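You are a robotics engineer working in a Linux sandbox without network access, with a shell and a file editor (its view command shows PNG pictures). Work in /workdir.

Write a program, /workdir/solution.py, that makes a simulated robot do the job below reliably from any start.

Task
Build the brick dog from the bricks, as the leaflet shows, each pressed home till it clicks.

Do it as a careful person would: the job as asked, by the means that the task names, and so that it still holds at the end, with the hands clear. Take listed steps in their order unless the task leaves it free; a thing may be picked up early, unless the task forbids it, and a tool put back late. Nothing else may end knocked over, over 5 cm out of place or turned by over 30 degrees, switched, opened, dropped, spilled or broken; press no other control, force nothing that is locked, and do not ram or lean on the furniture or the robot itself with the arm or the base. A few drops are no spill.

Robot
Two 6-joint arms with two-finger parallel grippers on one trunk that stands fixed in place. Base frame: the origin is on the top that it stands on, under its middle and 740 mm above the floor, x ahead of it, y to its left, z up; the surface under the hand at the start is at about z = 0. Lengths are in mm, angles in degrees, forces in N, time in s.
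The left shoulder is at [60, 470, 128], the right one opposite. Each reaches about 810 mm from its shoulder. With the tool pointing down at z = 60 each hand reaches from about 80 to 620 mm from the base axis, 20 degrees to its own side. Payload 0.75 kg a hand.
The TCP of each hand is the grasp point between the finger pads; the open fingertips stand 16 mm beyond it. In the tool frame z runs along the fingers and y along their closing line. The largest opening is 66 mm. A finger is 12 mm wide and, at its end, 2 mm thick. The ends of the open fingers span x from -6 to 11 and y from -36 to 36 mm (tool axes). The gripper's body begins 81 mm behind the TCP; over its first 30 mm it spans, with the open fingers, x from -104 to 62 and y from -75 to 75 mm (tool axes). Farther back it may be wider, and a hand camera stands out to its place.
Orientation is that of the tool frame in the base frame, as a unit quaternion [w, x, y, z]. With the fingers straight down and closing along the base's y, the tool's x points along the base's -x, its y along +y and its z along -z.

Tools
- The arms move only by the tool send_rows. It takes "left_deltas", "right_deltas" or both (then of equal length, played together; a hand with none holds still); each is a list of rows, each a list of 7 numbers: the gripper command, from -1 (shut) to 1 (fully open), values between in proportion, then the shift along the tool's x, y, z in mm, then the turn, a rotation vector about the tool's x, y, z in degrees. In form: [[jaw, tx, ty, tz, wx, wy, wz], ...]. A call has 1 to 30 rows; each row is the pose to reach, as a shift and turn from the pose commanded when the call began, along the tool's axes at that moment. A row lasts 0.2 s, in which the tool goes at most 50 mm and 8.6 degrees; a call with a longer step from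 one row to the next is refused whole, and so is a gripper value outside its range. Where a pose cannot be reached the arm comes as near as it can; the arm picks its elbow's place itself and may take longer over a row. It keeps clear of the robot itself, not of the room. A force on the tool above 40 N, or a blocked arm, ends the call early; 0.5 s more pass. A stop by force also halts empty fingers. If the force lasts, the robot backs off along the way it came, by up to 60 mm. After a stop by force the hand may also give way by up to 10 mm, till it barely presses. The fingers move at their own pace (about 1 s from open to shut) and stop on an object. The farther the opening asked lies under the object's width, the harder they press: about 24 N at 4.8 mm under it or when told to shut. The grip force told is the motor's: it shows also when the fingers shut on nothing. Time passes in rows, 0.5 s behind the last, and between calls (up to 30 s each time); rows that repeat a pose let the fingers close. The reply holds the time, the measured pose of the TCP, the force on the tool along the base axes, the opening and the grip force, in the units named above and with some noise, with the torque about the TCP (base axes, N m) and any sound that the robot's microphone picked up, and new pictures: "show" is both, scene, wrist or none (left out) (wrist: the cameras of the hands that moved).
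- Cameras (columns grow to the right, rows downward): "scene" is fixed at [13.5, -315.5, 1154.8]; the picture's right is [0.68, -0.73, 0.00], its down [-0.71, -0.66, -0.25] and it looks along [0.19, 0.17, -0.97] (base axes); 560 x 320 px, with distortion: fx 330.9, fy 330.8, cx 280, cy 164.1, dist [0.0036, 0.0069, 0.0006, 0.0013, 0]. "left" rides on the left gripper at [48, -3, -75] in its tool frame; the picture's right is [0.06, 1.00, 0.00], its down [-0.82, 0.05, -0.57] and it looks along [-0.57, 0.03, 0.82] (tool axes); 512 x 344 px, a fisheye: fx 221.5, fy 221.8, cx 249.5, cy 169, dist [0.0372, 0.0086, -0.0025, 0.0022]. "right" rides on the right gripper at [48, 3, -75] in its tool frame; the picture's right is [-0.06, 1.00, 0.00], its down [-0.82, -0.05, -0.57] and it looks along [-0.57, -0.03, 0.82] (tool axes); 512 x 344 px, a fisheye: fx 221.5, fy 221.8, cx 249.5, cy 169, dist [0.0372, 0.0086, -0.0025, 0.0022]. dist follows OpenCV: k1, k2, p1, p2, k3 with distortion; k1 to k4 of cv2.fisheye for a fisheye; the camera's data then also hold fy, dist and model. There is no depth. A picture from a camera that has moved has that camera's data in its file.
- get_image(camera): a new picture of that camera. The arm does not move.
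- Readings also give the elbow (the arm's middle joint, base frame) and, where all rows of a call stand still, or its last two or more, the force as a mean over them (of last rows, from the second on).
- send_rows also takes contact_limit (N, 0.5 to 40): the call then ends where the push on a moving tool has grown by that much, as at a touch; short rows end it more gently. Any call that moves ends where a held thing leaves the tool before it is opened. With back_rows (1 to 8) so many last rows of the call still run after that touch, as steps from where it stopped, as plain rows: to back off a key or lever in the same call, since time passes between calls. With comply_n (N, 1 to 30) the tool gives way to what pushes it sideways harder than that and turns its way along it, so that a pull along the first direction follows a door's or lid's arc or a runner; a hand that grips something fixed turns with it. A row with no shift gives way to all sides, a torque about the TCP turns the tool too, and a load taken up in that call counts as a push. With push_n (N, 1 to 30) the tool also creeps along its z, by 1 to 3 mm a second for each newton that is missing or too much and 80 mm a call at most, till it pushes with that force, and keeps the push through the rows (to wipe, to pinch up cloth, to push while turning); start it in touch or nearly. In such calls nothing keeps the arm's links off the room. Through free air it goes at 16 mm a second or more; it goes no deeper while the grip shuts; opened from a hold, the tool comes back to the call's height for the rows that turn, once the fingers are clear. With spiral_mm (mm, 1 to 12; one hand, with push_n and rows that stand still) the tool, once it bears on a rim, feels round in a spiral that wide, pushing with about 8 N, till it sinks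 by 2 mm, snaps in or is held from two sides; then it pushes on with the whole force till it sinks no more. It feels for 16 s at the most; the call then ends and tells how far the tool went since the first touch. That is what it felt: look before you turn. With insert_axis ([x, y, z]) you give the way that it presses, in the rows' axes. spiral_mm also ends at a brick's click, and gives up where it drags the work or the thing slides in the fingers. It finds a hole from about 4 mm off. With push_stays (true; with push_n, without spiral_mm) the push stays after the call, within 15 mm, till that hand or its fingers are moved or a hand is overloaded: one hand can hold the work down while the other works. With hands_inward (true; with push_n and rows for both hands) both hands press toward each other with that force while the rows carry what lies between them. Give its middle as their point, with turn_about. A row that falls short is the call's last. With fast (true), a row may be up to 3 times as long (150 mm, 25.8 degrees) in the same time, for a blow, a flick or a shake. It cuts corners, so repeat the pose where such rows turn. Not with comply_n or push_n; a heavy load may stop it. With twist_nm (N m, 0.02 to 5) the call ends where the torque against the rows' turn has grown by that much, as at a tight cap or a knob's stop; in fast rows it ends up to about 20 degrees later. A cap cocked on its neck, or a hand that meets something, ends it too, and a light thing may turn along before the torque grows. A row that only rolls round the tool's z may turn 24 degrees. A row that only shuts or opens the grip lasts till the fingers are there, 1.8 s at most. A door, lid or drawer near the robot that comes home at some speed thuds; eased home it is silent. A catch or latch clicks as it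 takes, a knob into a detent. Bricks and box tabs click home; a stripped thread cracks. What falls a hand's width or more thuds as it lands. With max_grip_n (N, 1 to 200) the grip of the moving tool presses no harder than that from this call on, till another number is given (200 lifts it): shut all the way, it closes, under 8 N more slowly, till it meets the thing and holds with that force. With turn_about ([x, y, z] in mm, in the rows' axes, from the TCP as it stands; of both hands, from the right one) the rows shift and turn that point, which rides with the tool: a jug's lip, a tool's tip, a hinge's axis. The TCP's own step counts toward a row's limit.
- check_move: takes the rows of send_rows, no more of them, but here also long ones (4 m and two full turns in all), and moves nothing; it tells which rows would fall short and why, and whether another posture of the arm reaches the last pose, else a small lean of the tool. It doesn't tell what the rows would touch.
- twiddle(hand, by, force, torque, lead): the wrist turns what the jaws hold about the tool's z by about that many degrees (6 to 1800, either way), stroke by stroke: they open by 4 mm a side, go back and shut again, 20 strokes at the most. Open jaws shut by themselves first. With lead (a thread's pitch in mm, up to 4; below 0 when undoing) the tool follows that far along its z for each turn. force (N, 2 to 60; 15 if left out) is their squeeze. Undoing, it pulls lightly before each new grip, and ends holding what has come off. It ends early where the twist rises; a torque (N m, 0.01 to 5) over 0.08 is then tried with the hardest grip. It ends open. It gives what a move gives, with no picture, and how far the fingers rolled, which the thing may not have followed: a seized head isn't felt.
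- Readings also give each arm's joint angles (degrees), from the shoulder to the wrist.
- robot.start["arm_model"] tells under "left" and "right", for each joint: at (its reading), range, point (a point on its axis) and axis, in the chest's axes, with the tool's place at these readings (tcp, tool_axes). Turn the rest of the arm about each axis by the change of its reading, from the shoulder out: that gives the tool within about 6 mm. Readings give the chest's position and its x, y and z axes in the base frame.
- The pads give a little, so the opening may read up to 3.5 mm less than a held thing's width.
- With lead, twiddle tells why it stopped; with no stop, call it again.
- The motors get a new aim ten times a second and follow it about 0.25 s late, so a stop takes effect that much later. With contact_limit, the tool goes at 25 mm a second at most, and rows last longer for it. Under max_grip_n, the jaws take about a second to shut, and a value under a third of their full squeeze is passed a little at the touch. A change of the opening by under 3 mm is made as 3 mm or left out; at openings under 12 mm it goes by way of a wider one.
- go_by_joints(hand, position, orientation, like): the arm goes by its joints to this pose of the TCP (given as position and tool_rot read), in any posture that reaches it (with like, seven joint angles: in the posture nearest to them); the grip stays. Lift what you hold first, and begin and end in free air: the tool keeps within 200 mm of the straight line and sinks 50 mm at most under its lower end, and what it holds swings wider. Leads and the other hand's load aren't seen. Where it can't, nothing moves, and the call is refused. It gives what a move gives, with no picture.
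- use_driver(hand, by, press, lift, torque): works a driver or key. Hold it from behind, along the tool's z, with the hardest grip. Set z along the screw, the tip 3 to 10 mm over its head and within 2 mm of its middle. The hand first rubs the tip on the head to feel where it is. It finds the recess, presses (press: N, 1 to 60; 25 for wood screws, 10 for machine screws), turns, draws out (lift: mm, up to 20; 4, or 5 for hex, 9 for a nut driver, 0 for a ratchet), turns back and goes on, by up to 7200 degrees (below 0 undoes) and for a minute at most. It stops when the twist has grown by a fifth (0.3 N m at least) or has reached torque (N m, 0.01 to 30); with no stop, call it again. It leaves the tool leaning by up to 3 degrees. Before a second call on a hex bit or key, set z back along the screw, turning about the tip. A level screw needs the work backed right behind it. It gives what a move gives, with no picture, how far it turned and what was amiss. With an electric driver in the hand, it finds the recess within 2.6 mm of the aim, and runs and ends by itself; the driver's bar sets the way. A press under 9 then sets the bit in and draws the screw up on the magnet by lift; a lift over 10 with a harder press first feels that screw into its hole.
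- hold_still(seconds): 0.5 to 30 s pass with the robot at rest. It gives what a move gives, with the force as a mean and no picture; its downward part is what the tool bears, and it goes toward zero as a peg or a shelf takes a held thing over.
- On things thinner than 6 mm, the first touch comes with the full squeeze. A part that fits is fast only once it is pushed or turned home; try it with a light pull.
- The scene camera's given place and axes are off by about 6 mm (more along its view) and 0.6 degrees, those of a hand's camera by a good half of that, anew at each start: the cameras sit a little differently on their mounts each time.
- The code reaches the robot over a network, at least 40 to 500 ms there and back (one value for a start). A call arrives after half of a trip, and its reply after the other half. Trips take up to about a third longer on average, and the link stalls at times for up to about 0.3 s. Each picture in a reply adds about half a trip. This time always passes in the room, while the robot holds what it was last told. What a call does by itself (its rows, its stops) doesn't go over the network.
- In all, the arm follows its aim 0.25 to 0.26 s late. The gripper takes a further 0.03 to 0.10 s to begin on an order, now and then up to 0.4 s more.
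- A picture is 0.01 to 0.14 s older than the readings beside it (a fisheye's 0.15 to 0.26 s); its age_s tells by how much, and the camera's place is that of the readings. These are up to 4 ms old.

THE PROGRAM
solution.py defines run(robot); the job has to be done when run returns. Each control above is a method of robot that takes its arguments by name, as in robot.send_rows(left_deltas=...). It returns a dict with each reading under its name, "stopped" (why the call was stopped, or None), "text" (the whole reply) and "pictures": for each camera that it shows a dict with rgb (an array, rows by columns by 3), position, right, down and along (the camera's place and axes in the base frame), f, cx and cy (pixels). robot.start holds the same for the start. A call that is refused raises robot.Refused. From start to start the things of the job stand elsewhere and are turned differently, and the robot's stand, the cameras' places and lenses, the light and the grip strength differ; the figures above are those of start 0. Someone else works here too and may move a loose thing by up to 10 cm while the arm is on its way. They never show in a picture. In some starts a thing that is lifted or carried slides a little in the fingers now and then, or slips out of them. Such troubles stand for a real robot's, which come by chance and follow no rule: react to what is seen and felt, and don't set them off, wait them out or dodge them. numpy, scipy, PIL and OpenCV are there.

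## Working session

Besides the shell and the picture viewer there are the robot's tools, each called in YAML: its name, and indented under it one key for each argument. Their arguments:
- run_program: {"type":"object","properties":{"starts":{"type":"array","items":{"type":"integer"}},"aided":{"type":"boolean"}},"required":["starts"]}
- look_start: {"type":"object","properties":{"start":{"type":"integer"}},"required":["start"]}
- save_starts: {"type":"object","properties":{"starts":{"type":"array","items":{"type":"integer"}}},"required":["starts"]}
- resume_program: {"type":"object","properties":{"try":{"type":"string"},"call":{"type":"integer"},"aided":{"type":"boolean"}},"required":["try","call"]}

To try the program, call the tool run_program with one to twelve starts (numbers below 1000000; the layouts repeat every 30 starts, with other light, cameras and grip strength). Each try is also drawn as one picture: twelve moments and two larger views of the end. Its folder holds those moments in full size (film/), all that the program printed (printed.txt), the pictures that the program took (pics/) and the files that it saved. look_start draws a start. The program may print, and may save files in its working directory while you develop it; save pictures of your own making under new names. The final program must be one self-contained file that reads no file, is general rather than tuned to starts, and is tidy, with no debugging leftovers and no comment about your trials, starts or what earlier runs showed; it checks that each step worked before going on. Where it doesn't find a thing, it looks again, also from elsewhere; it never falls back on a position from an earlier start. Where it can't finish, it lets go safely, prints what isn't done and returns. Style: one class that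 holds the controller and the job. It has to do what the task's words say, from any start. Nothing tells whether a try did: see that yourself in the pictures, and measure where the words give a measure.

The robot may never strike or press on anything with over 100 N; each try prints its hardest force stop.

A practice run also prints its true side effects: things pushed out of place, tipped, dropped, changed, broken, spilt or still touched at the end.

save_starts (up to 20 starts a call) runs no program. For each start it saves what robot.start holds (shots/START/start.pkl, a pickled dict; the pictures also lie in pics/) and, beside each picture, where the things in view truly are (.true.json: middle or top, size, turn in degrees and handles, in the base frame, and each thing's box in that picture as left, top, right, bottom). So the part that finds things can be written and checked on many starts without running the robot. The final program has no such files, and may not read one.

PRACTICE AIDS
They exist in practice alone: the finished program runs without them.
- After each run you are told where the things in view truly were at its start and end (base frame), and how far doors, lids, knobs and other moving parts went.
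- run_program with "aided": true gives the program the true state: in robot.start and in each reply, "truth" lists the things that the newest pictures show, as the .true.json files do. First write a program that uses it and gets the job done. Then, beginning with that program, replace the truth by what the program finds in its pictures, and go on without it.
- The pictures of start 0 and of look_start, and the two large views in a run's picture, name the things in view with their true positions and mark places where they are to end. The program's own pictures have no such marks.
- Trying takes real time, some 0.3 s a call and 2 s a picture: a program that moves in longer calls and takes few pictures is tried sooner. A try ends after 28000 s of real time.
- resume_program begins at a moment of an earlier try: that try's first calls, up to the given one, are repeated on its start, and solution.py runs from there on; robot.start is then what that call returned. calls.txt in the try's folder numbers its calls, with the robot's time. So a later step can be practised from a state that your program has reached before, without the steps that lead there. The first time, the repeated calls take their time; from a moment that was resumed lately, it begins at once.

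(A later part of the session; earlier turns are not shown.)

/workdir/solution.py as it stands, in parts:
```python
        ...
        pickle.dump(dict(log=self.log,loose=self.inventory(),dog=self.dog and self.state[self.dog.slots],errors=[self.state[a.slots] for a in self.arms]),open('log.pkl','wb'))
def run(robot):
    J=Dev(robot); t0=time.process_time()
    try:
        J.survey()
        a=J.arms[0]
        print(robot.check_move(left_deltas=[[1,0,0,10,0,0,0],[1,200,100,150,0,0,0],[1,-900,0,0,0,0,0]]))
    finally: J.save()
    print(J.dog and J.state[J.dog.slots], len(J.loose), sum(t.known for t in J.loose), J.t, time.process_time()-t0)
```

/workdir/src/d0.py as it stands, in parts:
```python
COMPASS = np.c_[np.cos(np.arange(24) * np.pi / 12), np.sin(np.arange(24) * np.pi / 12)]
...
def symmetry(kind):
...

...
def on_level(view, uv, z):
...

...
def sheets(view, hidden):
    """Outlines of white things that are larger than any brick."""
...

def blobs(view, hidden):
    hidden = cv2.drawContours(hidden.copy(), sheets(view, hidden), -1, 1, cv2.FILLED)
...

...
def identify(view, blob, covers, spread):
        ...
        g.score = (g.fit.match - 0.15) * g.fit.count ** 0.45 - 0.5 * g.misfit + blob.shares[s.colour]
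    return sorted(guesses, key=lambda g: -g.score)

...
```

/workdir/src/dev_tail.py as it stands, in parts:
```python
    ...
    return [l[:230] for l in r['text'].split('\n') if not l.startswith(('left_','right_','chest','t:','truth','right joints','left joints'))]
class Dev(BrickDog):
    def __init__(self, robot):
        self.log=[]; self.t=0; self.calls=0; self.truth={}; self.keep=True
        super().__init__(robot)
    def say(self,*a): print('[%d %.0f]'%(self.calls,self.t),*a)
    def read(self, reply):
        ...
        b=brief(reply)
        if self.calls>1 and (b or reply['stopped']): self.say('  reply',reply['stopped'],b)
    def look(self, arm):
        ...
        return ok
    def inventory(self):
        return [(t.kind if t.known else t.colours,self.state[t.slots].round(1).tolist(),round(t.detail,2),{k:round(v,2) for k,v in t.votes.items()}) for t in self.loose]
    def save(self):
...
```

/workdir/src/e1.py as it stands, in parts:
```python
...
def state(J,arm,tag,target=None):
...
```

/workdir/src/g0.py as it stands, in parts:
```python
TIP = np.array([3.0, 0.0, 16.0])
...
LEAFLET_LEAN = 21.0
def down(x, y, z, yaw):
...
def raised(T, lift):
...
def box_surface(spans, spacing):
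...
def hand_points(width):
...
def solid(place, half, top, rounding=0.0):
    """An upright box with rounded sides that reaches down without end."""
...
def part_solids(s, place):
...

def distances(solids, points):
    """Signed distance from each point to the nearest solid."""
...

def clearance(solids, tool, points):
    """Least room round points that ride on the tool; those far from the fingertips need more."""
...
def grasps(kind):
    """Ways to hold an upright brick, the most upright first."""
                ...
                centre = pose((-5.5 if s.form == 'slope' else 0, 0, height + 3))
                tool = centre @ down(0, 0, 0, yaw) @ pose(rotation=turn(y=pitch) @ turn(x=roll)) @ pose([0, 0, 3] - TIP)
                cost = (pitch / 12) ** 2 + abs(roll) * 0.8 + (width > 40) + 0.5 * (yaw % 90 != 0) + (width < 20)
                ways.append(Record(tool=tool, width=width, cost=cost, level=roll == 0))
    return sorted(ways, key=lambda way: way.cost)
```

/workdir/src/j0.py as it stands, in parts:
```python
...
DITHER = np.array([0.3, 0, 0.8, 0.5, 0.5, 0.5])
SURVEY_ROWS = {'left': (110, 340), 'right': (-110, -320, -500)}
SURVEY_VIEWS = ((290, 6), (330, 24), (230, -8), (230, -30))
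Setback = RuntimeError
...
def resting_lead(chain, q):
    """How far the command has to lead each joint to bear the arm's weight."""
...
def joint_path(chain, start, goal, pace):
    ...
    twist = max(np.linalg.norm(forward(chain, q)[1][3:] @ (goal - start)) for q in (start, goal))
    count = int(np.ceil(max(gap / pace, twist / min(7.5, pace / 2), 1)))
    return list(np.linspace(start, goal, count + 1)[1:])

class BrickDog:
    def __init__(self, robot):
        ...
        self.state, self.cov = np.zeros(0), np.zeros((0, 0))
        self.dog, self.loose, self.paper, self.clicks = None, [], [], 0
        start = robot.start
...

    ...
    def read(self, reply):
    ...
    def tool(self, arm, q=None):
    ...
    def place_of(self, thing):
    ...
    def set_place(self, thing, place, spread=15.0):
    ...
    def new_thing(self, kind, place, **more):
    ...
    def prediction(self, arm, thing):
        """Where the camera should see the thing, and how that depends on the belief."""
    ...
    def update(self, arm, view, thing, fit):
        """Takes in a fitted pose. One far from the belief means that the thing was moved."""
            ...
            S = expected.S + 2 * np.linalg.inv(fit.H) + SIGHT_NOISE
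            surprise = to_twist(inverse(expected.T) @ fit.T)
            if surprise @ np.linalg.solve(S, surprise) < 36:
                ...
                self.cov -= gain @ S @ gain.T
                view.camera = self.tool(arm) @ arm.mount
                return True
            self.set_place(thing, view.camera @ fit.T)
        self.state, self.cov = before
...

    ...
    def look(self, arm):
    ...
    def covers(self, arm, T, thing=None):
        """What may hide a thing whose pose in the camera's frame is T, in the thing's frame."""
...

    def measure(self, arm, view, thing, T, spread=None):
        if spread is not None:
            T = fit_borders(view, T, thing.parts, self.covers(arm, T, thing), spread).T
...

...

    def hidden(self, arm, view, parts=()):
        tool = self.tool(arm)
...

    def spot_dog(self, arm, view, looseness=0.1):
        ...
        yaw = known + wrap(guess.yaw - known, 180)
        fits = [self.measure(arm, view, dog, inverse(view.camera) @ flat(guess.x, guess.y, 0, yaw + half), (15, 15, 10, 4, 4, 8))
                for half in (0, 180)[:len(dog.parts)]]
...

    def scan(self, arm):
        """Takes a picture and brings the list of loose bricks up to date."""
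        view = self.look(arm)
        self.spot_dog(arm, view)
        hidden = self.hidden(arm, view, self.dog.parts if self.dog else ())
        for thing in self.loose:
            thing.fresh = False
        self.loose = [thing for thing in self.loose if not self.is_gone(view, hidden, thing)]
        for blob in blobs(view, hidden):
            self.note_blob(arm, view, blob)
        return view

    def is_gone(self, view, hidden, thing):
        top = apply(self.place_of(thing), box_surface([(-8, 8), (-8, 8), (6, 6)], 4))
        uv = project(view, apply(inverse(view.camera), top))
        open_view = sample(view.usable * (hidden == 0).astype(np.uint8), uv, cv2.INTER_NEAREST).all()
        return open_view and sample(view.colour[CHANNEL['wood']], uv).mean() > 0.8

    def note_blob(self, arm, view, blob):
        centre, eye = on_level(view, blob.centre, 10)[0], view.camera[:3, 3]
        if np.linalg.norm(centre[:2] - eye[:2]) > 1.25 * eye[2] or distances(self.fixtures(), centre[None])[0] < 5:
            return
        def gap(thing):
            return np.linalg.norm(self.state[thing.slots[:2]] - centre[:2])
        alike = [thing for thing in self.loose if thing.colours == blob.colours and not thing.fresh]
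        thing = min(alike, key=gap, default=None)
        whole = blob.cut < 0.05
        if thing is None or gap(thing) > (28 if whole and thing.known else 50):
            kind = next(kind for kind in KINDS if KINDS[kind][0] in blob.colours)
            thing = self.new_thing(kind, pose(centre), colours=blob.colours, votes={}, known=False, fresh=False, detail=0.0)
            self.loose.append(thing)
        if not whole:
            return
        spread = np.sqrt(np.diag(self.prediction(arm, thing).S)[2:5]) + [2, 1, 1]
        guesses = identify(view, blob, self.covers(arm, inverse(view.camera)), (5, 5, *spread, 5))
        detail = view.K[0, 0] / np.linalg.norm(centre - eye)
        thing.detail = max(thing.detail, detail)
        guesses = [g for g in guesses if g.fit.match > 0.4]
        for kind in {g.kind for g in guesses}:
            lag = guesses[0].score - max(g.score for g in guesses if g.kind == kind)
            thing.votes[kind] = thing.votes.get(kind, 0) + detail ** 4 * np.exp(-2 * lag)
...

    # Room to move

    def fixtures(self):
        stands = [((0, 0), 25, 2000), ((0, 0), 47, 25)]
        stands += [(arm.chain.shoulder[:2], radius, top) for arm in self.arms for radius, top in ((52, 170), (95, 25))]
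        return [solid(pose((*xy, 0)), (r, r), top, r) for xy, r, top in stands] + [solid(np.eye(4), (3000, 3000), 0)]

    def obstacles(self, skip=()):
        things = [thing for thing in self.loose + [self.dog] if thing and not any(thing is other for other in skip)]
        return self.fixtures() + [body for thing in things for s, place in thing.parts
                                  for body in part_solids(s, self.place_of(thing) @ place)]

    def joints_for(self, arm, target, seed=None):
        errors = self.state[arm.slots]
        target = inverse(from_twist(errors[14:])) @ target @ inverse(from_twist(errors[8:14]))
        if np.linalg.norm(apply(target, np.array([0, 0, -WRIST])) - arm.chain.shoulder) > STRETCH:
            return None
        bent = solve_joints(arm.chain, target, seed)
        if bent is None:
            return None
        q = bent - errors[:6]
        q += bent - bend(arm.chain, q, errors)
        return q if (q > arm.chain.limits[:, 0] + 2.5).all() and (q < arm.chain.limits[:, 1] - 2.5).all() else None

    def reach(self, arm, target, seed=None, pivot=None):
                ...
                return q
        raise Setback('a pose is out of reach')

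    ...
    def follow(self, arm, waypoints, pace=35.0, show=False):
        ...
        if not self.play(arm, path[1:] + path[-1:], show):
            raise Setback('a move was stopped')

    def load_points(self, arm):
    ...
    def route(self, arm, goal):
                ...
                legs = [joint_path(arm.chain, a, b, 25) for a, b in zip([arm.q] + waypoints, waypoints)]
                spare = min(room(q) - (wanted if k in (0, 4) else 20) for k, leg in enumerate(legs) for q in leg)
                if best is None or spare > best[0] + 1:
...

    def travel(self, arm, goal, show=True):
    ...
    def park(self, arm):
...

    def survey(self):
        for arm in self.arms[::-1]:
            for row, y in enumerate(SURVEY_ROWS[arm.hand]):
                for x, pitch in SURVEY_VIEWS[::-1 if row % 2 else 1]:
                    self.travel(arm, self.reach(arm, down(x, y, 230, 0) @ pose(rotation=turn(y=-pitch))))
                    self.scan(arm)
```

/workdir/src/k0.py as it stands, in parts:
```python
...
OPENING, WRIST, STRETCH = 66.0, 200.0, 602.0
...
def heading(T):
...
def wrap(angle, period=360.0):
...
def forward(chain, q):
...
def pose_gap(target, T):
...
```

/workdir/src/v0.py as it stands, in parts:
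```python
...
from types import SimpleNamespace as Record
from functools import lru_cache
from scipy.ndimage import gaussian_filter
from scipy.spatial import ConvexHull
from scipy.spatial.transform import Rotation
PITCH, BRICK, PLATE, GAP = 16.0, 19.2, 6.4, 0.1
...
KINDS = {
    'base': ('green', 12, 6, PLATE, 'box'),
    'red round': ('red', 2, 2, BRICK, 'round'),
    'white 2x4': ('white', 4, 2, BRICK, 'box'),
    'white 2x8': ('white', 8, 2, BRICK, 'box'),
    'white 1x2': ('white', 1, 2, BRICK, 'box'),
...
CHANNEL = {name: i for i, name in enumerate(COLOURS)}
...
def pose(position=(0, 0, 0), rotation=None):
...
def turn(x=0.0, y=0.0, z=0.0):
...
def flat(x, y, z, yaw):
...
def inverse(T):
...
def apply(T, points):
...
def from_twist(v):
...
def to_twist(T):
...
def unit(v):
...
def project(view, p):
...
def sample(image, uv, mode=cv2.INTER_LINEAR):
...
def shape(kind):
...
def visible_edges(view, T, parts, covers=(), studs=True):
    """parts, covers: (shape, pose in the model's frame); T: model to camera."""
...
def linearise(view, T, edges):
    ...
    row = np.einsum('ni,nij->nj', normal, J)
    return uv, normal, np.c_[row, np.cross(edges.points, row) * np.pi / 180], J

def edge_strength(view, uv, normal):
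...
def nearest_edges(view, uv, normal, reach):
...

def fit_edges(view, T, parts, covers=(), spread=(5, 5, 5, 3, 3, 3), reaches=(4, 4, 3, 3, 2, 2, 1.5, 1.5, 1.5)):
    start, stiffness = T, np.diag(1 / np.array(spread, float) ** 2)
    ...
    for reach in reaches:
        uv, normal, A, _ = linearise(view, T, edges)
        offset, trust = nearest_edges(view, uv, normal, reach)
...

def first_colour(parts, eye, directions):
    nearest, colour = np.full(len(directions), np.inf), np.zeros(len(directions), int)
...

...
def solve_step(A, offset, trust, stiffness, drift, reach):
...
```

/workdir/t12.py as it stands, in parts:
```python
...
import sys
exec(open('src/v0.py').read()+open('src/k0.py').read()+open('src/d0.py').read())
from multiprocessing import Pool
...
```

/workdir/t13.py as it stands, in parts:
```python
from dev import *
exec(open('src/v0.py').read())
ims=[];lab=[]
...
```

View /workdir/tmp/a.png

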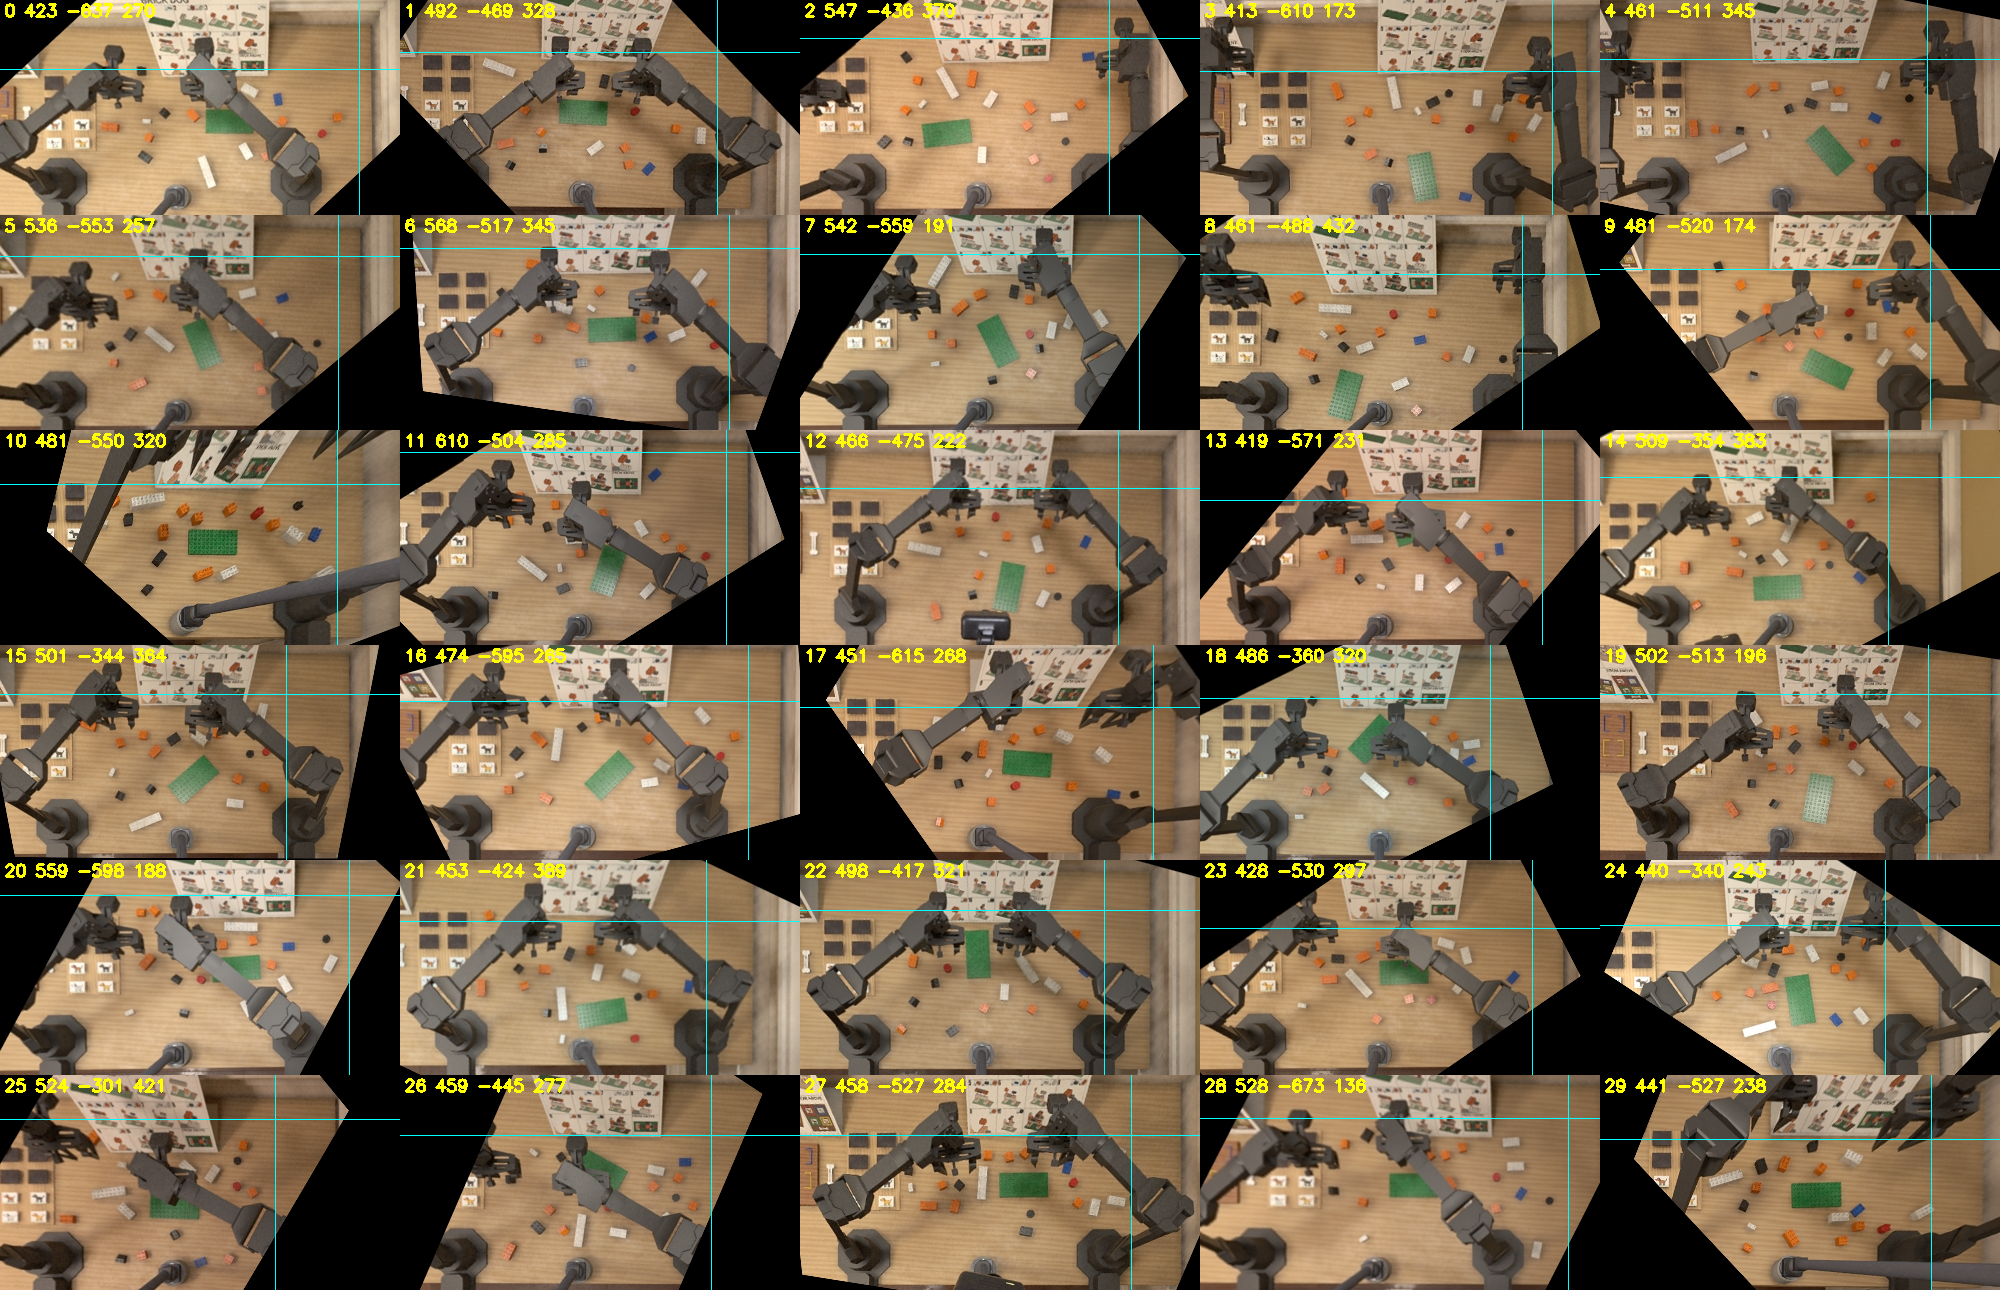

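```bash
cd /workdir && python - <<'EOF'
s=open('src/v0.py').read()
a=s.index('def fit_edges'); b=s.index('def first_colour')
s=s[:a]+'''def fit_edges(view, T, parts, covers, spread, reaches=(4, 4, 3, 3, 2, 2, 1.5, 1.5, 1.5)):
    """Fits the model to the picture's edges. 'free' and H give the fit without the prior, for the filter."""
    start, stiffness = T, np.diag(1 / np.array(spread, float) ** 2)
    edges = visible_edges(view, T, parts, covers)
    if len(edges.points) < 20:
        return Record(T=T, match=0.0, count=0, uv=np.zeros((0, 2)))
    for reach in reaches:
        uv, normal, A = linearise(view, T, edges)
        offset, trust = nearest_edges(view, uv, normal, reach)
        step, H = solve_step(A, offset, trust, stiffness, to_twist(inverse(start) @ T), reach)
        T = T @ from_twist(step)
    merit = trust * np.exp(-0.5 * ((offset - A @ step) / 0.5) ** 2)
    H = H - stiffness + np.eye(6) / 15 ** 2
    free = T @ from_twist(np.linalg.solve(H, stiffness @ to_twist(inverse(start) @ T)))
    return Record(T=T, free=free, H=H, match=float(merit.mean()), count=len(merit), uv=uv, merit=merit, edges=edges)

'''+s[b:]
s=s.replace("np.pi / 180], J\n","np.pi / 180]\n").replace("uv, normal, A, _ = linearise","uv, normal, A = linearise")
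open('src/v0.py','w').write(s)

s=open('src/j0.py').read()
s=s.replace("surprise = to_twist(inverse(expected.T) @ fit.T)","surprise = to_twist(inverse(expected.T) @ fit.free)")
s=s.replace("""                view.camera = self.tool(arm) @ arm.mount
                return True""","""                view.camera = self.tool(arm) @ arm.mount
                thing.seen = view.camera @ fit.T
                return True""")
a=s.index('    def measure'); b=s.index('    def hidden')
s=s[:a]+'''    def measure(self, arm, view, thing, T, slack=None):
        """Fits the thing from the pose T in the camera's frame; with slack (mm), first by its colours."""
        upright = np.sqrt(np.diag(self.prediction(arm, thing).S)[2:5]) + [0.7, 0.4, 0.4]
        if slack is not None:
            T = fit_borders(view, T, thing.parts, self.covers(arm, T, thing), (slack, slack, *upright, slack)).T
        return fit_edges(view, T, thing.parts, self.covers(arm, T, thing), (5, 5, *upright, 5))

    def sight(self, arm, view, thing, looseness=0.1):
        """Finds a known thing near its believed place."""
        self.cov[thing.slots, thing.slots] += looseness ** 2
        expected = self.prediction(arm, thing)
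        fit = self.measure(arm, view, thing, expected.T, 4 + 2 * np.sqrt(expected.S[0, 0] + expected.S[1, 1]))
        return fit.match > 0.35 and fit.count > (300 if thing is self.dog else 40) and self.update(arm, view, thing, fit)

    def check_grip(self, arm, view):
        """Measures how the brick sits in the fingers. It can slide and turn only between the pads."""
        if arm.width < arm.held.width - 7:
            raise Setback('the brick has left the fingers')
        s, fits = shape(arm.held.kind), []
        centre = pose(apply(arm.grip, np.array([0, 0, s.height / 2])))
        parts = [(s, inverse(centre) @ arm.grip)]
        spread = (4, 1, 4, 1, 6, 4 if s.form == 'round' else 1)
        for shift, tilt in [((0, 0, 0), 0)] + [((x, 0, z), tilt) for x in (0, -4, 4) for z in (0, -3, 4) for tilt in (0, -12, 12)]:
            guess = centre @ pose(shift, turn(y=tilt))
            fits.append(fit_edges(view, inverse(arm.mount) @ guess, parts, finger_covers(inverse(guess), arm.width), spread))
            if fits[0].match > arm.held.match - 0.08:
                break
        best = max(fits, key=lambda fit: fit.match)
        arm.grip, arm.held.match = arm.mount @ best.T @ parts[0][1], best.match
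        return best

'''+s[b:]
s=s.replace("yaw + half), (15, 15, 10, 4, 4, 8))","yaw + half), 15)")
a=s.index('    def scan'); b=s.index('    # Room to move')
s=s[:a]+'''    def scan(self, arm):
        """Takes a picture and brings the list of loose bricks up to date."""
        view = self.look(arm)
        self.spot_dog(arm, view)
        hidden = self.hidden(arm, view, self.dog.parts if self.dog else ())
        for thing in self.loose:
            thing.fresh = thing.noticed = False
        for blob in sorted(blobs(view, hidden), key=lambda blob: blob.cut):
            self.note_blob(arm, view, blob)
        self.loose = [thing for thing in self.loose if thing.fresh or not self.is_gone(view, hidden, thing)]
        return view, hidden

    def is_gone(self, view, hidden, thing):
        place = self.place_of(thing)
        others = [body for other in self.loose if other is not thing and (other.fresh or other.known > thing.known)
                  for body in self.solids_of(other)]
        if distances(others + self.fixtures(), apply(place, np.array([[0, 0, 6.0]])))[0] < (0 if thing.known else 5):
            return True
        uv = project(view, apply(inverse(view.camera) @ place, box_surface([(-8, 8), (-8, 8), (6, 6)], 4)))
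        if thing.noticed or not sample(view.usable * (hidden == 0).astype(np.uint8), uv, cv2.INTER_NEAREST).all():
            return False
        return sample(view.colour[CHANNEL['wood']], uv).mean() > 0.8

    def note_blob(self, arm, view, blob):
        centre, eye = on_level(view, blob.centre, 10)[0], view.camera[:3, 3]
        if np.linalg.norm(centre[:2] - eye[:2]) > 1.25 * eye[2] + 20 or distances(self.fixtures(), centre[None])[0] < 5:
            return
        def gap(thing):
            return np.linalg.norm(self.state[thing.slots[:2]] - centre[:2])
        whole = blob.cut < 0.05
        thing = min((t for t in self.loose if t.colours == blob.colours and not (whole and t.fresh)), key=gap, default=None)
        if thing is None or gap(thing) > (28 if whole and thing.known else 45):
            kind = next(kind for kind in KINDS if KINDS[kind][0] in blob.colours and KINDS[kind][1] < 4)
            thing = self.new_thing(kind, pose(centre), colours=blob.colours, votes={}, known=False, fresh=False,
                                   detail=0.0, looks=0, banned=[])
            self.loose.append(thing)
        thing.noticed = True
        if not whole:
            return
        upright = np.sqrt(np.diag(self.prediction(arm, thing).S)[2:5]) + [1, 0.5, 0.5]
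        guesses = identify(view, blob, self.covers(arm, inverse(view.camera)), (5, 5, *upright, 5))
        detail = view.K[0, 0] / np.linalg.norm(centre - eye)
        thing.detail = max(thing.detail, detail)
        for kind in {g.kind for g in guesses}:
            lag = guesses[0].score - max(g.score for g in guesses if g.kind == kind)
            thing.votes[kind] = thing.votes.get(kind, 0) + detail ** 4 * np.exp(-2 * lag)
        best = next((g for g in guesses if g.kind == max(thing.votes, key=thing.votes.get)), None)
        if best is None:
            return
        offset = self.state[thing.slots[2]] - heading(view.camera @ best.fit.T)
        T = best.fit.T @ flat(0, 0, 0, offset - wrap(offset, symmetry(best.kind)))
        if not thing.known or thing.kind != best.kind:
            thing.kind, thing.parts, thing.known = best.kind, [(shape(best.kind), np.eye(4))], True
            self.set_place(thing, view.camera @ T)
        fit = self.measure(arm, view, thing, T)
        thing.fresh = fit.count > 0 and self.update(arm, view, thing, fit)

'''+s[b:]
a=s.index('    def fixtures'); b=s.index('    def joints_for')
s=s[:a]+'''    def fixtures(self):
        stands = [((0, 0), 25, 2000), ((0, 0), 45, 45)]
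        stands += [(arm.chain.shoulder[:2], radius, top) for arm in self.arms for radius, top in ((52, 170), (95, 22))]
        return [solid(pose((*xy, 0)), (r, r), top, r) for xy, r, top in stands] + [solid(np.eye(4), (3000, 3000), -1)] + self.leaflets

    def solids_of(self, thing, place=None):
        place = self.place_of(thing) if place is None else place
        return [body for s, part in thing.parts for body in part_solids(s, place @ part)]

    def obstacles(self, skip=None, later=()):
        """Everything that the hand has to stay clear of, with the given steps already built."""
        things = [thing for thing in self.loose if thing is not skip and thing.detail > 0] + [self.dog] * bool(self.dog)
        solids = [body for thing in things for body in self.solids_of(thing)]
        solids += [body for step in later for body in part_solids(shape(step.kind), self.place_of(self.dog) @ step.site)]
        known = np.array([(450, -520)] + [self.state[thing.slots[:2]] for thing in self.loose if thing.known])
        self.fence = max(self.fence[0], known[:, 0].max() + 85), min(self.fence[1], known[:, 1].min() - 85)
        walls = [solid(pose((self.fence[0] + 500, 0, 0)), (500, 3000), 2000), solid(pose((0, self.fence[1] - 500, 0)), (3000, 500), 2000)]
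        return solids + walls + self.fixtures()

'''+s[b:]
s=s.replace("self.dog, self.loose, self.paper, self.clicks = None, [], [], 0","self.dog, self.loose, self.leaflets, self.fence, self.clicks = None, [], [], (0, 0), 0")
s=s.replace("""    def survey(self):
        for arm""","""    def survey(self):
        views = []
        for arm""").replace("""                    self.scan(arm)
""","""                    views.append((arm, arm.q, *self.scan(arm)))
        self.leaflets = []
        for arm, q, view, hidden in views:
            view.camera = self.tool(arm, q) @ arm.mount
            self.leaflets += [leaflet_solid(*foot) for foot in sheet_feet(view, hidden)]
""")
s=s.replace("""    count = int(np.ceil(max(gap / pace, twist / min(7.5, pace / 2), 1)))
""","""    count = int(np.ceil(max(gap / pace, twist / min(7.5, pace / 2)) - 1e-3))
""")
s=s.replace("for k, leg in enumerate(legs) for q in leg)","for k, leg in enumerate(legs) for q in leg + [goal] * (k == 4))")
open('src/j0.py','w').write(s)

s=open('src/g0.py').read()
s=s.replace("def distances(","""def leaflet_solid(x, y_from, y_to):
    return solid(pose((x - 3, (y_from + y_to) / 2, 0), turn(y=LEAFLET_LEAN)) @ pose((100, 0, 0)), (100, (y_to - y_from) / 2 + 5), 300)

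def distances(""")
s=s.replace("""                tool = centre @ down(0, 0, 0, yaw) @ pose(rotation=turn(y=pitch) @ turn(x=roll)) @ pose([0, 0, 3] - TIP)
""","""                tool, held = (centre @ down(0, 0, 0, yaw) @ pose(rotation=turn(y=pitch) @ turn(x=r)) @ pose([0, 0, 3] - TIP) for r in (roll, 0))
""").replace("Record(tool=tool, width=width, cost=cost, level=roll == 0)","Record(tool=tool, held=held, width=width, cost=cost, level=roll == 0)")
open('src/g0.py','w').write(s)

s=open('src/d0.py').read()
s=s.replace("def blobs(",'''def sheet_feet(view, hidden):
    """Where standing sheets meet the table, as x and the span of y."""
    bare = view.colour[CHANNEL['wood']] * (hidden == 0)
    for outline in sheets(view, hidden):
        points = on_level(view, outline, 0)
        before = project(view, apply(inverse(view.camera), points - [7, 0, 0]))
        foot = points[(points[:, 0] < np.percentile(points[:, 0], 3) + 12) & (sample(bare, before) > 0.5)]
        if len(foot) > 40 and np.ptp(foot[:, 1]) > 70 and foot[:, 0].min() > 400:
            yield np.median(foot[:, 0]), foot[:, 1].min(), foot[:, 1].max()

def blobs(''')
s=s.replace("    return sorted(guesses, key=lambda g: -g.score)","    return sorted((g for g in guesses if g.fit.match > 0.4), key=lambda g: -g.score)")
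open('src/d0.py','w').write(s)
EOF
cat > src/j1.py <<'EOF'

    def inspect(self, thing):
        """Looks at a thing from close by, each time from another side."""
        centre, solids = self.place_of(thing)[:3, 3], self.obstacles()
        thing.looks += 1
        arms = sorted(self.arms, key=lambda arm: np.linalg.norm(centre - arm.chain.shoulder))
        for arm, height, offset in product(arms, (105, 140, 180, 230), (0, 45, -45, 90, -90, 135, -135, 180)):
            bearing = np.degrees(np.arctan2(*(centre - arm.chain.shoulder)[1::-1]))
            target = down(*centre[:2], height, bearing + offset + 100 * (thing.looks - 1)) @ pose((-10, 0, 0))
            try:
                q = self.reach(arm, target, pivot=centre)
                if clearance(solids, self.tool(arm, q), hand_points(OPENING)) > 12:
                    self.travel(arm, q)
                    return self.scan(arm)
            except Setback:
                self.withdraw(arm)

    def find(self, kind, count=1):
        """Loose bricks of a kind. Looks closer, and then everywhere again, as long as there are too few."""
        for effort in range(40):
            found = [thing for thing in self.loose if thing.known and thing.kind == kind]
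            if len(found) >= count:
                return found
            def promise(thing):
                share = thing.votes.get(kind, 0) / max(sum(thing.votes.values()), 1e-6)
                distance = np.linalg.norm(self.state[thing.slots[:2]] - self.state[self.dog.slots[:2]])
                return 2 * share - thing.looks - distance / 400 - thing.known * thing.detail - 0.5 * (thing.detail == 0)
            doubtful = [thing for thing in self.loose if KINDS[kind][0] in thing.colours and thing.looks < 2
                        and not (thing.known and (thing.kind == kind or thing.detail > 1))]
            if doubtful and effort % 20 < 19:
                self.inspect(max(doubtful, key=promise))
            elif effort < 20:
                self.survey()
        raise Setback('the %s is not to be found' % kind)

    # Planning

    def strain(self, arm, tool, width, solids):
        """How awkward it is to come down to a pose of the hand; infinite if it can't be done."""
        high = self.joints_for(arm, raised(tool, 27))
        q = None if high is None else self.joints_for(arm, tool, high)
        room = -1 if q is None else clearance(solids, raised(tool, 2), hand_points(width + 8))
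        if room < 0.5:
            return np.inf
        stretch = np.linalg.norm(apply(tool, np.array([0, 0, -WRIST])) - arm.chain.shoulder)
        return max(0, 4.5 - room) + (max(0, stretch - 560) / 22) ** 2 + (max(0, 230 - stretch) / 40) ** 2 + (abs(q[5]) / 165) ** 4

    def best_site(self, arm, step, held, width, solids):
        """The step's site, turned by the piece's symmetry to suit the hand's pose in the piece's frame."""
        sites = [step.site @ flat(0, 0, 0, yaw) for yaw in range(0, 360, symmetry(step.kind))]
        options = [(self.strain(arm, self.place_of(self.dog) @ site @ held, width, solids), site) for site in sites]
        return min(options, key=lambda option: option[0])

    def best_pick(self, thing, place, solids, step=None, limit=np.inf):
        """The easiest grasp of a brick; with a step, one that also sets it there."""
        best = None
        for way in grasps(thing.kind):
            for arm in self.arms:
                if way.cost >= limit or (step and not way.level) or (arm.hand, id(way)) in thing.banned:
                    continue
                cost = way.cost + self.strain(arm, place @ way.tool, way.width, solids)
                if step and cost < limit:
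                    cost += self.best_site(arm, step, way.held, way.width, solids)[0]
                if cost < limit:
                    best, limit = Record(thing=thing, arm=arm, way=way, cost=cost), cost
        return best

    def easiest(self, step, solids):
        """What the step costs with the best of all grasps."""
        best = np.inf
        for way, arm in product(grasps(step.kind), self.arms):
            if way.level and way.cost < best:
                best = min(best, way.cost + self.best_site(arm, step, way.held, way.width, solids)[0])
        return best

    def plan_pick(self, things, step=None):
        for goal, limit in ((step, self.easiest(step, self.obstacles()) + DETOUR), (None, np.inf)) if step else ((None, np.inf),):
            plans = [self.best_pick(thing, self.place_of(thing), self.obstacles(thing), goal, limit) for thing in things]
            if any(plans):
                return min(filter(None, plans), key=lambda plan: plan.cost)
        raise Setback('there is no way to grasp the %s' % things[0].kind)

    def free_place(self, arm, step):
        """A place on the table where this arm can put its brick and one arm can take it on to its step."""
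        thing, now = arm.held, self.obstacles()
        then = self.obstacles(later=self.steps[len(self.dog.parts) - 1:step.number])
        limit, here, best = self.easiest(step, then) + DETOUR, self.tool(arm)[:3, 3], None
        points = apply(np.eye(4), box_surface([*np.c_[-shape(thing.kind).half, shape(thing.kind).half], (5, 5)], 8))
        spots = np.array([(x, y, 5.0) for x in range(90, 440, 20) for y in range(-480, 200, 20)])
        room = np.minimum(distances([s for s in then if s.top > 0], spots), 70)
        site = apply(self.place_of(self.dog), step.site[:3, 3])
        builder = min(self.arms, key=lambda other: np.linalg.norm(site - other.chain.shoulder))
        far = np.max([np.linalg.norm((spots - other.chain.shoulder)[:, :2], axis=1) for other in (arm, builder)], 0)
        worth = room - np.maximum(far - 480, 0) * 0.4 - np.linalg.norm(spots - here, axis=1) * 0.03 - 1000 * (room < 30)
        for rank, k in enumerate(np.argsort(-worth)[:60]):
            for yaw in range(0, 360, 30):
                place = flat(*spots[k, :2], 0, yaw)
                if distances([s for s in now if s.top > 0], apply(place, points)).min() < 14:
                    continue
                cost = self.strain(arm, place @ inverse(arm.grip), thing.width, now)
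                bound = (best.cost if best else limit + 6) - cost
                plan = bound > 0 and self.best_pick(thing, place, then, step, min(bound, limit))
                if plan:
                    best = Record(place=place, cost=cost + plan.cost)
            if best and best.cost < limit - DETOUR + 1.5 + 0.5 * rank:
                break
        if best is None:
            raise Setback('there is no free place on the table')
        return best.place

    # Fine moves

    def shake_in(self, arm, target, show=False):
        """Comes to rest at a pose. The joints stick, so they are shaken less and less, and their lead is learnt."""
        goal = self.joints_for(arm, target, arm.q)
        if goal is None:
            raise Setback('a pose is out of reach')
        path = joint_path(arm.chain, arm.command, goal + arm.lead, 6)
        if not self.play(arm, path + [goal + arm.lead + (-1) ** k * (1 - k / 10) * DITHER for k in range(11)], show):
            raise Setback('a move was stopped')
        arm.lead += 0.6 * (goal - arm.q)
        return pose_gap(target, self.tool(arm))

    def settle(self, arm, target, tolerance, tries=4):
        for _ in range(tries):
            gap = self.shake_in(arm, target)
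            if (np.abs(gap[:3]) < tolerance).all():
                return True
        return False

    def set_jaw(self, arm, width):
        arm.jaw = float(np.clip(2 * width / OPENING - 1, -1, 1))
        self.play(arm, [arm.command] * 2)

    def roomy_opening(self, tool, width, solids):
        rooms = {extra: clearance(solids, raised(tool, 3), hand_points(width + extra)) for extra in (8, 11, 14, 17)}
        return width + max(rooms, key=lambda extra: min(rooms[extra], extra / 2))

    def lift(self, arm, height, show=False):
        self.follow(arm, [self.reach(arm, raised(self.tool(arm), h), arm.q) for h in (min(height, 25), height)], 9, show)

    def withdraw(self, arm):
        """Gets the hand up into free air after something went wrong."""
        if arm.held and arm.width < arm.held.width - 7:
            arm.held = None
        if clearance(self.obstacles(), self.tool(arm), self.load_points(arm)) < 15 or not arm.exact:
            if not arm.held:
                self.set_jaw(arm, max(arm.width, (arm.jaw + 1) * OPENING / 2))
            self.lift(arm, 40)
        if not arm.held:
            arm.jaw = 1.0

    # Handling

    def pick(self, things, step=None):
        """Goes to the best of the bricks and takes it. Returns the arm, or None if the close look changed the plan."""
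        plan = self.plan_pick(things, step)
        arm, thing, way, kind = plan.arm, plan.thing, plan.way, plan.thing.kind
        def above(height):
            return raised(self.place_of(thing) @ way.tool, height)
        for height in (80, 50):
            before = self.place_of(thing)
            self.travel(arm, self.reach(arm, above(height), pivot=before[:3, 3]))
            view, _ = self.scan(arm)
            if not any(thing is other for other in self.loose) or thing.kind != kind:
                return None
            if not thing.fresh and not self.sight(arm, view, thing, 2.0):
                thing.known, thing.votes = False, {}
                return None
            if np.abs(to_twist(inverse(before) @ self.place_of(thing))).max() > 12:
                return None
        solids = self.obstacles(thing)
        if self.strain(arm, above(0), way.width, solids) == np.inf:
            return None
        opening = self.roomy_opening(above(0), way.width, solids)
        arm.jaw = 2 * opening / OPENING - 1
        thin = shape(kind).height == PLATE
        self.follow(arm, [self.reach(arm, above(27), arm.q)], 12)
        self.shake_in(arm, above(14 if thin else 23), show=True)
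        before = self.place_of(thing)
        if not self.sight(arm, self.look(arm), thing) or np.abs(to_twist(inverse(before) @ self.place_of(thing))).max() > 4:
            raise Setback('the %s is not under the fingers' % kind)
        if not self.settle(arm, above(0), (2, 2, 0.8 if thin else 1.5)) and abs(pose_gap(above(0), self.tool(arm))[2]) > 3:
            thing.banned.append((arm.hand, id(way)))
            raise Setback('the fingers do not get down beside the %s' % kind)
        arm.grip = inverse(self.tool(arm)) @ self.place_of(thing)
        nominal = inverse(way.held)
        arm.grip = pose(nominal[:3, 3] + (arm.grip[:3, 3] - inverse(way.tool)[:3, 3]) * [1, 0, 1], nominal[:3, :3])
        self.set_jaw(arm, 0)
        if abs(arm.width - way.width + 1) > 4:
            self.set_jaw(arm, opening)
            raise Setback('the fingers missed the %s' % kind)
        arm.held, thing.width, thing.match = thing, way.width, 0.6
        self.loose = [other for other in self.loose if other is not thing]
        self.lift(arm, 30, show=True)
        self.check_grip(arm, self.look(arm))
        return arm

    def release(self, arm, solids):
        self.set_jaw(arm, self.roomy_opening(self.tool(arm), arm.held.width, solids))
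        arm.held = None
        self.lift(arm, 40)
        arm.jaw = 1.0

    def put_down(self, arm, step):
        thing, place = arm.held, self.free_place(arm, step)
        self.travel(arm, self.reach(arm, raised(place @ inverse(arm.grip), 45)))
        self.check_grip(arm, self.scan(arm)[0])
        solids = self.obstacles()
        if self.strain(arm, place @ inverse(arm.grip), thing.width, solids) == np.inf:
            raise Setback('the place on the table is not free')
        self.follow(arm, [self.reach(arm, raised(place @ inverse(arm.grip), 12), arm.q)], 12)
        self.settle(arm, place @ inverse(arm.grip), (5, 5, 1.5), 3)
        self.set_place(thing, self.tool(arm) @ arm.grip, 2.0)
        self.release(arm, solids)
        thing.banned = []
        self.loose.append(thing)

    def take_stock(self, arm, site, looseness=1.0):
        """Sees the dog and the held brick in one picture. Returns how the brick lies from its site."""
        view = self.look(arm)
        self.check_grip(arm, view)
        if not self.spot_dog(arm, view, looseness):
            raise Setback('the plate is not where it was')
        gap = inverse(self.dog.seen @ site) @ self.tool(arm) @ arm.grip
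        studs = shape(arm.held.kind).studs * [1, 1, 0]
        moved = apply(gap, studs) - studs
        return Record(aside=np.linalg.norm(moved[:, :2], axis=1).max(), above=moved[:, 2].mean(), gap=gap)

    def press(self, arm, most, deepest):
        """Pushes straight down, harder step by step, till a click, a force or a depth is reached; then eases off."""
        start, clicks = self.tool(arm), self.clicks
        for _ in range(16):
            depth = start[2, 3] - self.tool(arm)[2, 3]
            goal = self.joints_for(arm, raised(start, -depth), arm.q)
            if self.clicks > clicks or arm.push > most or depth > deepest or goal is None:
                break
            torque = -forward(arm.chain, arm.q)[1][2] * 180 / np.pi * PRESS_STEP
            if not self.play(arm, [arm.command + torque / STIFFNESS + 0.5 * (goal - arm.q)]):
                break
        self.play(arm, joint_path(arm.chain, arm.command, arm.q + resting_lead(arm.chain, arm.q), 8))
        return self.clicks > clicks

    def attach(self, arm, step, site):
        """Sets the held brick on its studs and presses it home. Returns whether it clicked."""
        def over(height, shift):
            return self.dog.seen @ pose((*shift, height)) @ site @ inverse(arm.grip)
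        for height in (55, 30):
            self.dog.seen = before = self.place_of(self.dog)
            self.travel(arm, self.reach(arm, over(height, 3 * step.away)))
            self.take_stock(arm, site, 0.1)
            if np.abs(to_twist(inverse(before) @ self.place_of(self.dog))).max() > 12:
                return False
        if self.strain(arm, over(0, (0, 0)), arm.held.width, self.obstacles()) == np.inf:
            return False
        self.shake_in(arm, over(28 if step.away.any() else 16, 3 * step.away))
        clicks = self.clicks
        for attempt in range(7):
            self.shake_in(arm, over(13, 2 * step.away), show=True)
            self.take_stock(arm, site)
            aim = 0.4 * step.away + (0.8 * COMPASS[7 * attempt % 24] if attempt > 2 else 0)
            lead = arm.lead * [1, 0, 1, 1, 1, 1] - [0, 0.15, 0, 0, 0, 0]
            heights = np.r_[np.linspace(13, 3, 12), 3, 3, 3, 3]
            goals = [self.joints_for(arm, over(z, aim + step.away * (z - 3) / 7), arm.q) for z in heights]
            if any(goal is None for goal in goals):
                raise Setback('the site is out of reach')
            self.play(arm, [goal + lead + (-1) ** k * (1 - k / 15) * DITHER for k, goal in enumerate(goals)], show=True)
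            lying = self.take_stock(arm, site)
            if self.clicks == clicks and lying.aside < 1.4:
                self.press(arm, 30 if lying.aside < 0.7 else 18, lying.above + 2)
                lying = self.take_stock(arm, site)
            if self.clicks > clicks or (lying.above < 2.5 and lying.aside < 0.9):
                self.release(arm, self.obstacles())
                self.dog.parts.append((shape(step.kind), step.site))
                step.clicked = self.clicks > clicks
                return True
            self.lift(arm, 10)
        raise Setback('the %s does not find its studs' % step.kind)

    # The job

    def advance(self, step):
        arm = next((arm for arm in self.arms if arm.held), None) or self.pick(self.find(step.kind), step)
        if arm is None:
            return False
        solids = self.obstacles()
        cost, site = self.best_site(arm, step, inverse(arm.grip), arm.held.width, solids)
        if cost < self.easiest(step, solids) + DETOUR + 1 and arm.held.kind == step.kind:
            return self.attach(arm, step, site)
        self.put_down(arm, step)
        return False

    def choose_direction(self):
        """The plate is the same either way round: the dog faces the way that is easier to build."""
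        totals = []
        for _ in range(2):
            self.state[self.dog.slots[2]] += 180
            totals.append(sum(min(20, self.easiest(step, self.obstacles(later=self.steps[:step.number]))) for step in self.steps))
        self.state[self.dog.slots[2]] += 180 * (totals[0] < totals[1])

    def build(self):
        self.steps = leaflet_steps()
        self.survey()
        self.choose_direction()
        for step in self.steps:
            for attempt in range(15):
                try:
                    if self.advance(step):
                        break
                except Setback as trouble:
                    self.report(trouble)
                    for arm in self.arms:
                        self.withdraw(arm)
            else:
                raise Setback('the %s is not on' % step.kind)
        for arm in self.arms:
            self.park(arm)

    def report(self, trouble):
        print('Trying again:', trouble)
EOF
cat > src/p0.py <<'EOF'

LEAFLET = (  # piece; its middle in studs from the plate's middle, toward the nose and to the side; its level in plates; its turn
    ('white 2x4', -4, 0, 1, 90), ('white 2x4', 2, 0, 1, 90), ('red round', 5, 0, 1, 0),
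    ('orange 2x2', -4, 0, 4, 0), ('orange 2x2', 2, 0, 4, 0),
    ('white 2x8', -1, 0, 7, 0),
    ('orange 2x3', 1.5, 0, 10, 0), ('black 2x3', -1.5, 0, 10, 0), ('orange 2x2', -4, 0, 10, 0),
    ('blue plate', 1.5, 0, 13, 0), ('orange slope', -4, 0, 13, 0),
    ('white 2x4', 2, 0, 14, 0), ('white 1x2', -4.5, 0, 16, 0),
    ('orange 2x4', 1, 0, 17, 90), ('black round', 3, 0, 17, 0),
    ('orange 2x2', 1, 0, 20, 0),
    ('black slope', 1, -2, 20, -90), ('black slope', 1, 2, 20, 90),
)

def leaflet_steps():
    """The steps, each with the direction that leads away from a piece already beside it."""
    steps = []
    for number, (kind, x, y, level, yaw) in enumerate(LEAFLET):
        step = Record(number=number, kind=kind, site=flat(x * PITCH, y * PITCH, level * PLATE, yaw), away=np.zeros(2), clicked=False)
        for other in steps:
            offset = step.site[:3, 3] - other.site[:3, 3]
            span = sum(np.abs(s.site[:2, :2]) @ shape(s.kind).half for s in (step, other))
            if offset[2] == 0 and (np.abs(offset[:2]) < span + 1).all():
                step.away = unit(offset[:2])
        steps.append(step)
    return steps
EOF
python - <<'EOF'
s=open('/workdir/src/j0.py').read()
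s=s.replace("SURVEY_ROWS =","STIFFNESS, PRESS_STEP = np.array([4900, 4900, 4900, 2500, 2500, 2500]), 4.0\nDETOUR = 4.0\nSURVEY_ROWS =")
open('/workdir/src/j0.py','w').write(s)
s=open('/workdir/src/v0.py').read()
s=s.replace("from functools import lru_cache\n","from functools import lru_cache\nfrom itertools import product\n")
open('/workdir/src/v0.py','w').write(s)
s=open('/workdir/src/dev_tail.py').read()
s=s.replace("T, spread=None):\n        f=super().measure(arm, view, thing, T, spread)","T, slack=None):\n        f=super().measure(arm, view, thing, T, slack)")
s=s.replace("    def inventory",'''    def report(self,trouble): self.say('SETBACK',trouble)
    def check_grip(self,arm,view):
        g=arm.grip; f=super().check_grip(arm,view); d=to_twist(arm.grip@inverse(g)); d[:3]=arm.grip[:3,3]-g[:3,3]
        self.log[-1]['fits'].append(('held',f.match,f.count,f.T,f.uv.astype(np.float32)))
        if np.abs(d).max()>1.2 or f.match<.45: self.say('  grip %.2f %d'%(f.match,f.count),d)
        return f
    def take_stock(self,arm,site,looseness=1.0):
        l=super().take_stock(arm,site,looseness)
        if l.above<9: self.say('  lying aside %.2f above %.2f'%(l.aside,l.above),to_twist(l.gap),'F',arm.push,'m %.2f %.2f'%(self.log[-1]['fits'][0][1],self.log[-1]['fits'][-1][1]))
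        return l
    def press(self,arm,most,deepest):
        self.forces=[]; z=self.tool(arm)[2,3]; r=super().press(arm,most,deepest); self.say('  press',r,[(f,round(z-h,1)) for f,h in self.forces]); return r
    def play(self,arm,path,show=False):
        r=super().play(arm,path,show); self.forces.append((arm.push,float(self.tool(arm)[2,3]))); return r
    def plan_pick(self,things,step=None):
        p=super().plan_pick(things,step); T=p.way.tool
        self.say('plan',p.thing.kind,self.state[p.thing.slots],p.arm.hand,'cost %.1f/%.1f'%(p.cost,p.way.cost),'yaw %d'%heading(T),'z',T[:3,2]); return p
    def put_down(self,arm,step): self.say('put down'); super().put_down(arm,step); self.say('  at',self.state[self.loose[-1].slots])
    def attach(self,arm,step,site):
        r=super().attach(arm,step,site)
        if r: self.say('DONE',step.number,step.kind,step.clicked,arm.hand)
        return r
    def inspect(self,thing): self.say('inspect',thing.kind,thing.known,self.state[thing.slots]); return super().inspect(thing)
    def settle(self,arm,target,tolerance,tries=4):
        c=self.calls; r=super().settle(arm,target,tolerance,tries)
        if self.calls-c>2 or not r: self.say('  settle',r,self.calls-c,pose_gap(target,self.tool(arm)))
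        return r
    def inventory''').replace("self.keep=True","self.forces=[]").replace("if self.calls>1 and (b or","if self.calls>1 and (b and b!=['heard: click'] or").replace("'%(self.calls,self.t),*a)","'%(self.calls,self.t),*a,file=OUT,flush=True)").replace("class Dev","OUT=open('dev.txt','w')\nclass Dev")
s+='''
def run(robot):
    J=Dev(robot); t0=time.process_time()
    try: J.build()
    except Exception: J.say(traceback.format_exc())
    finally: J.save()
    print('parts',J.dog and len(J.dog.parts)-1,'clicks',J.clicks,'t',J.t,'cpu %.0f'%(time.process_time()-t0))
'''
open('/workdir/src/dev_tail.py','w').write(s)
EOF
cat > mk.sh <<'EOF'
cd /workdir; cat src/v0.py src/k0.py src/d0.py src/g0.py src/p0.py src/j0.py src/j1.py > core.py; cat core.py src/dev_tail.py > solution.py; cd tmp; python -c "import sys; sys.path.insert(0,'..'); import solution"
EOF
sh mk.sh
```

```text
(no output)
```

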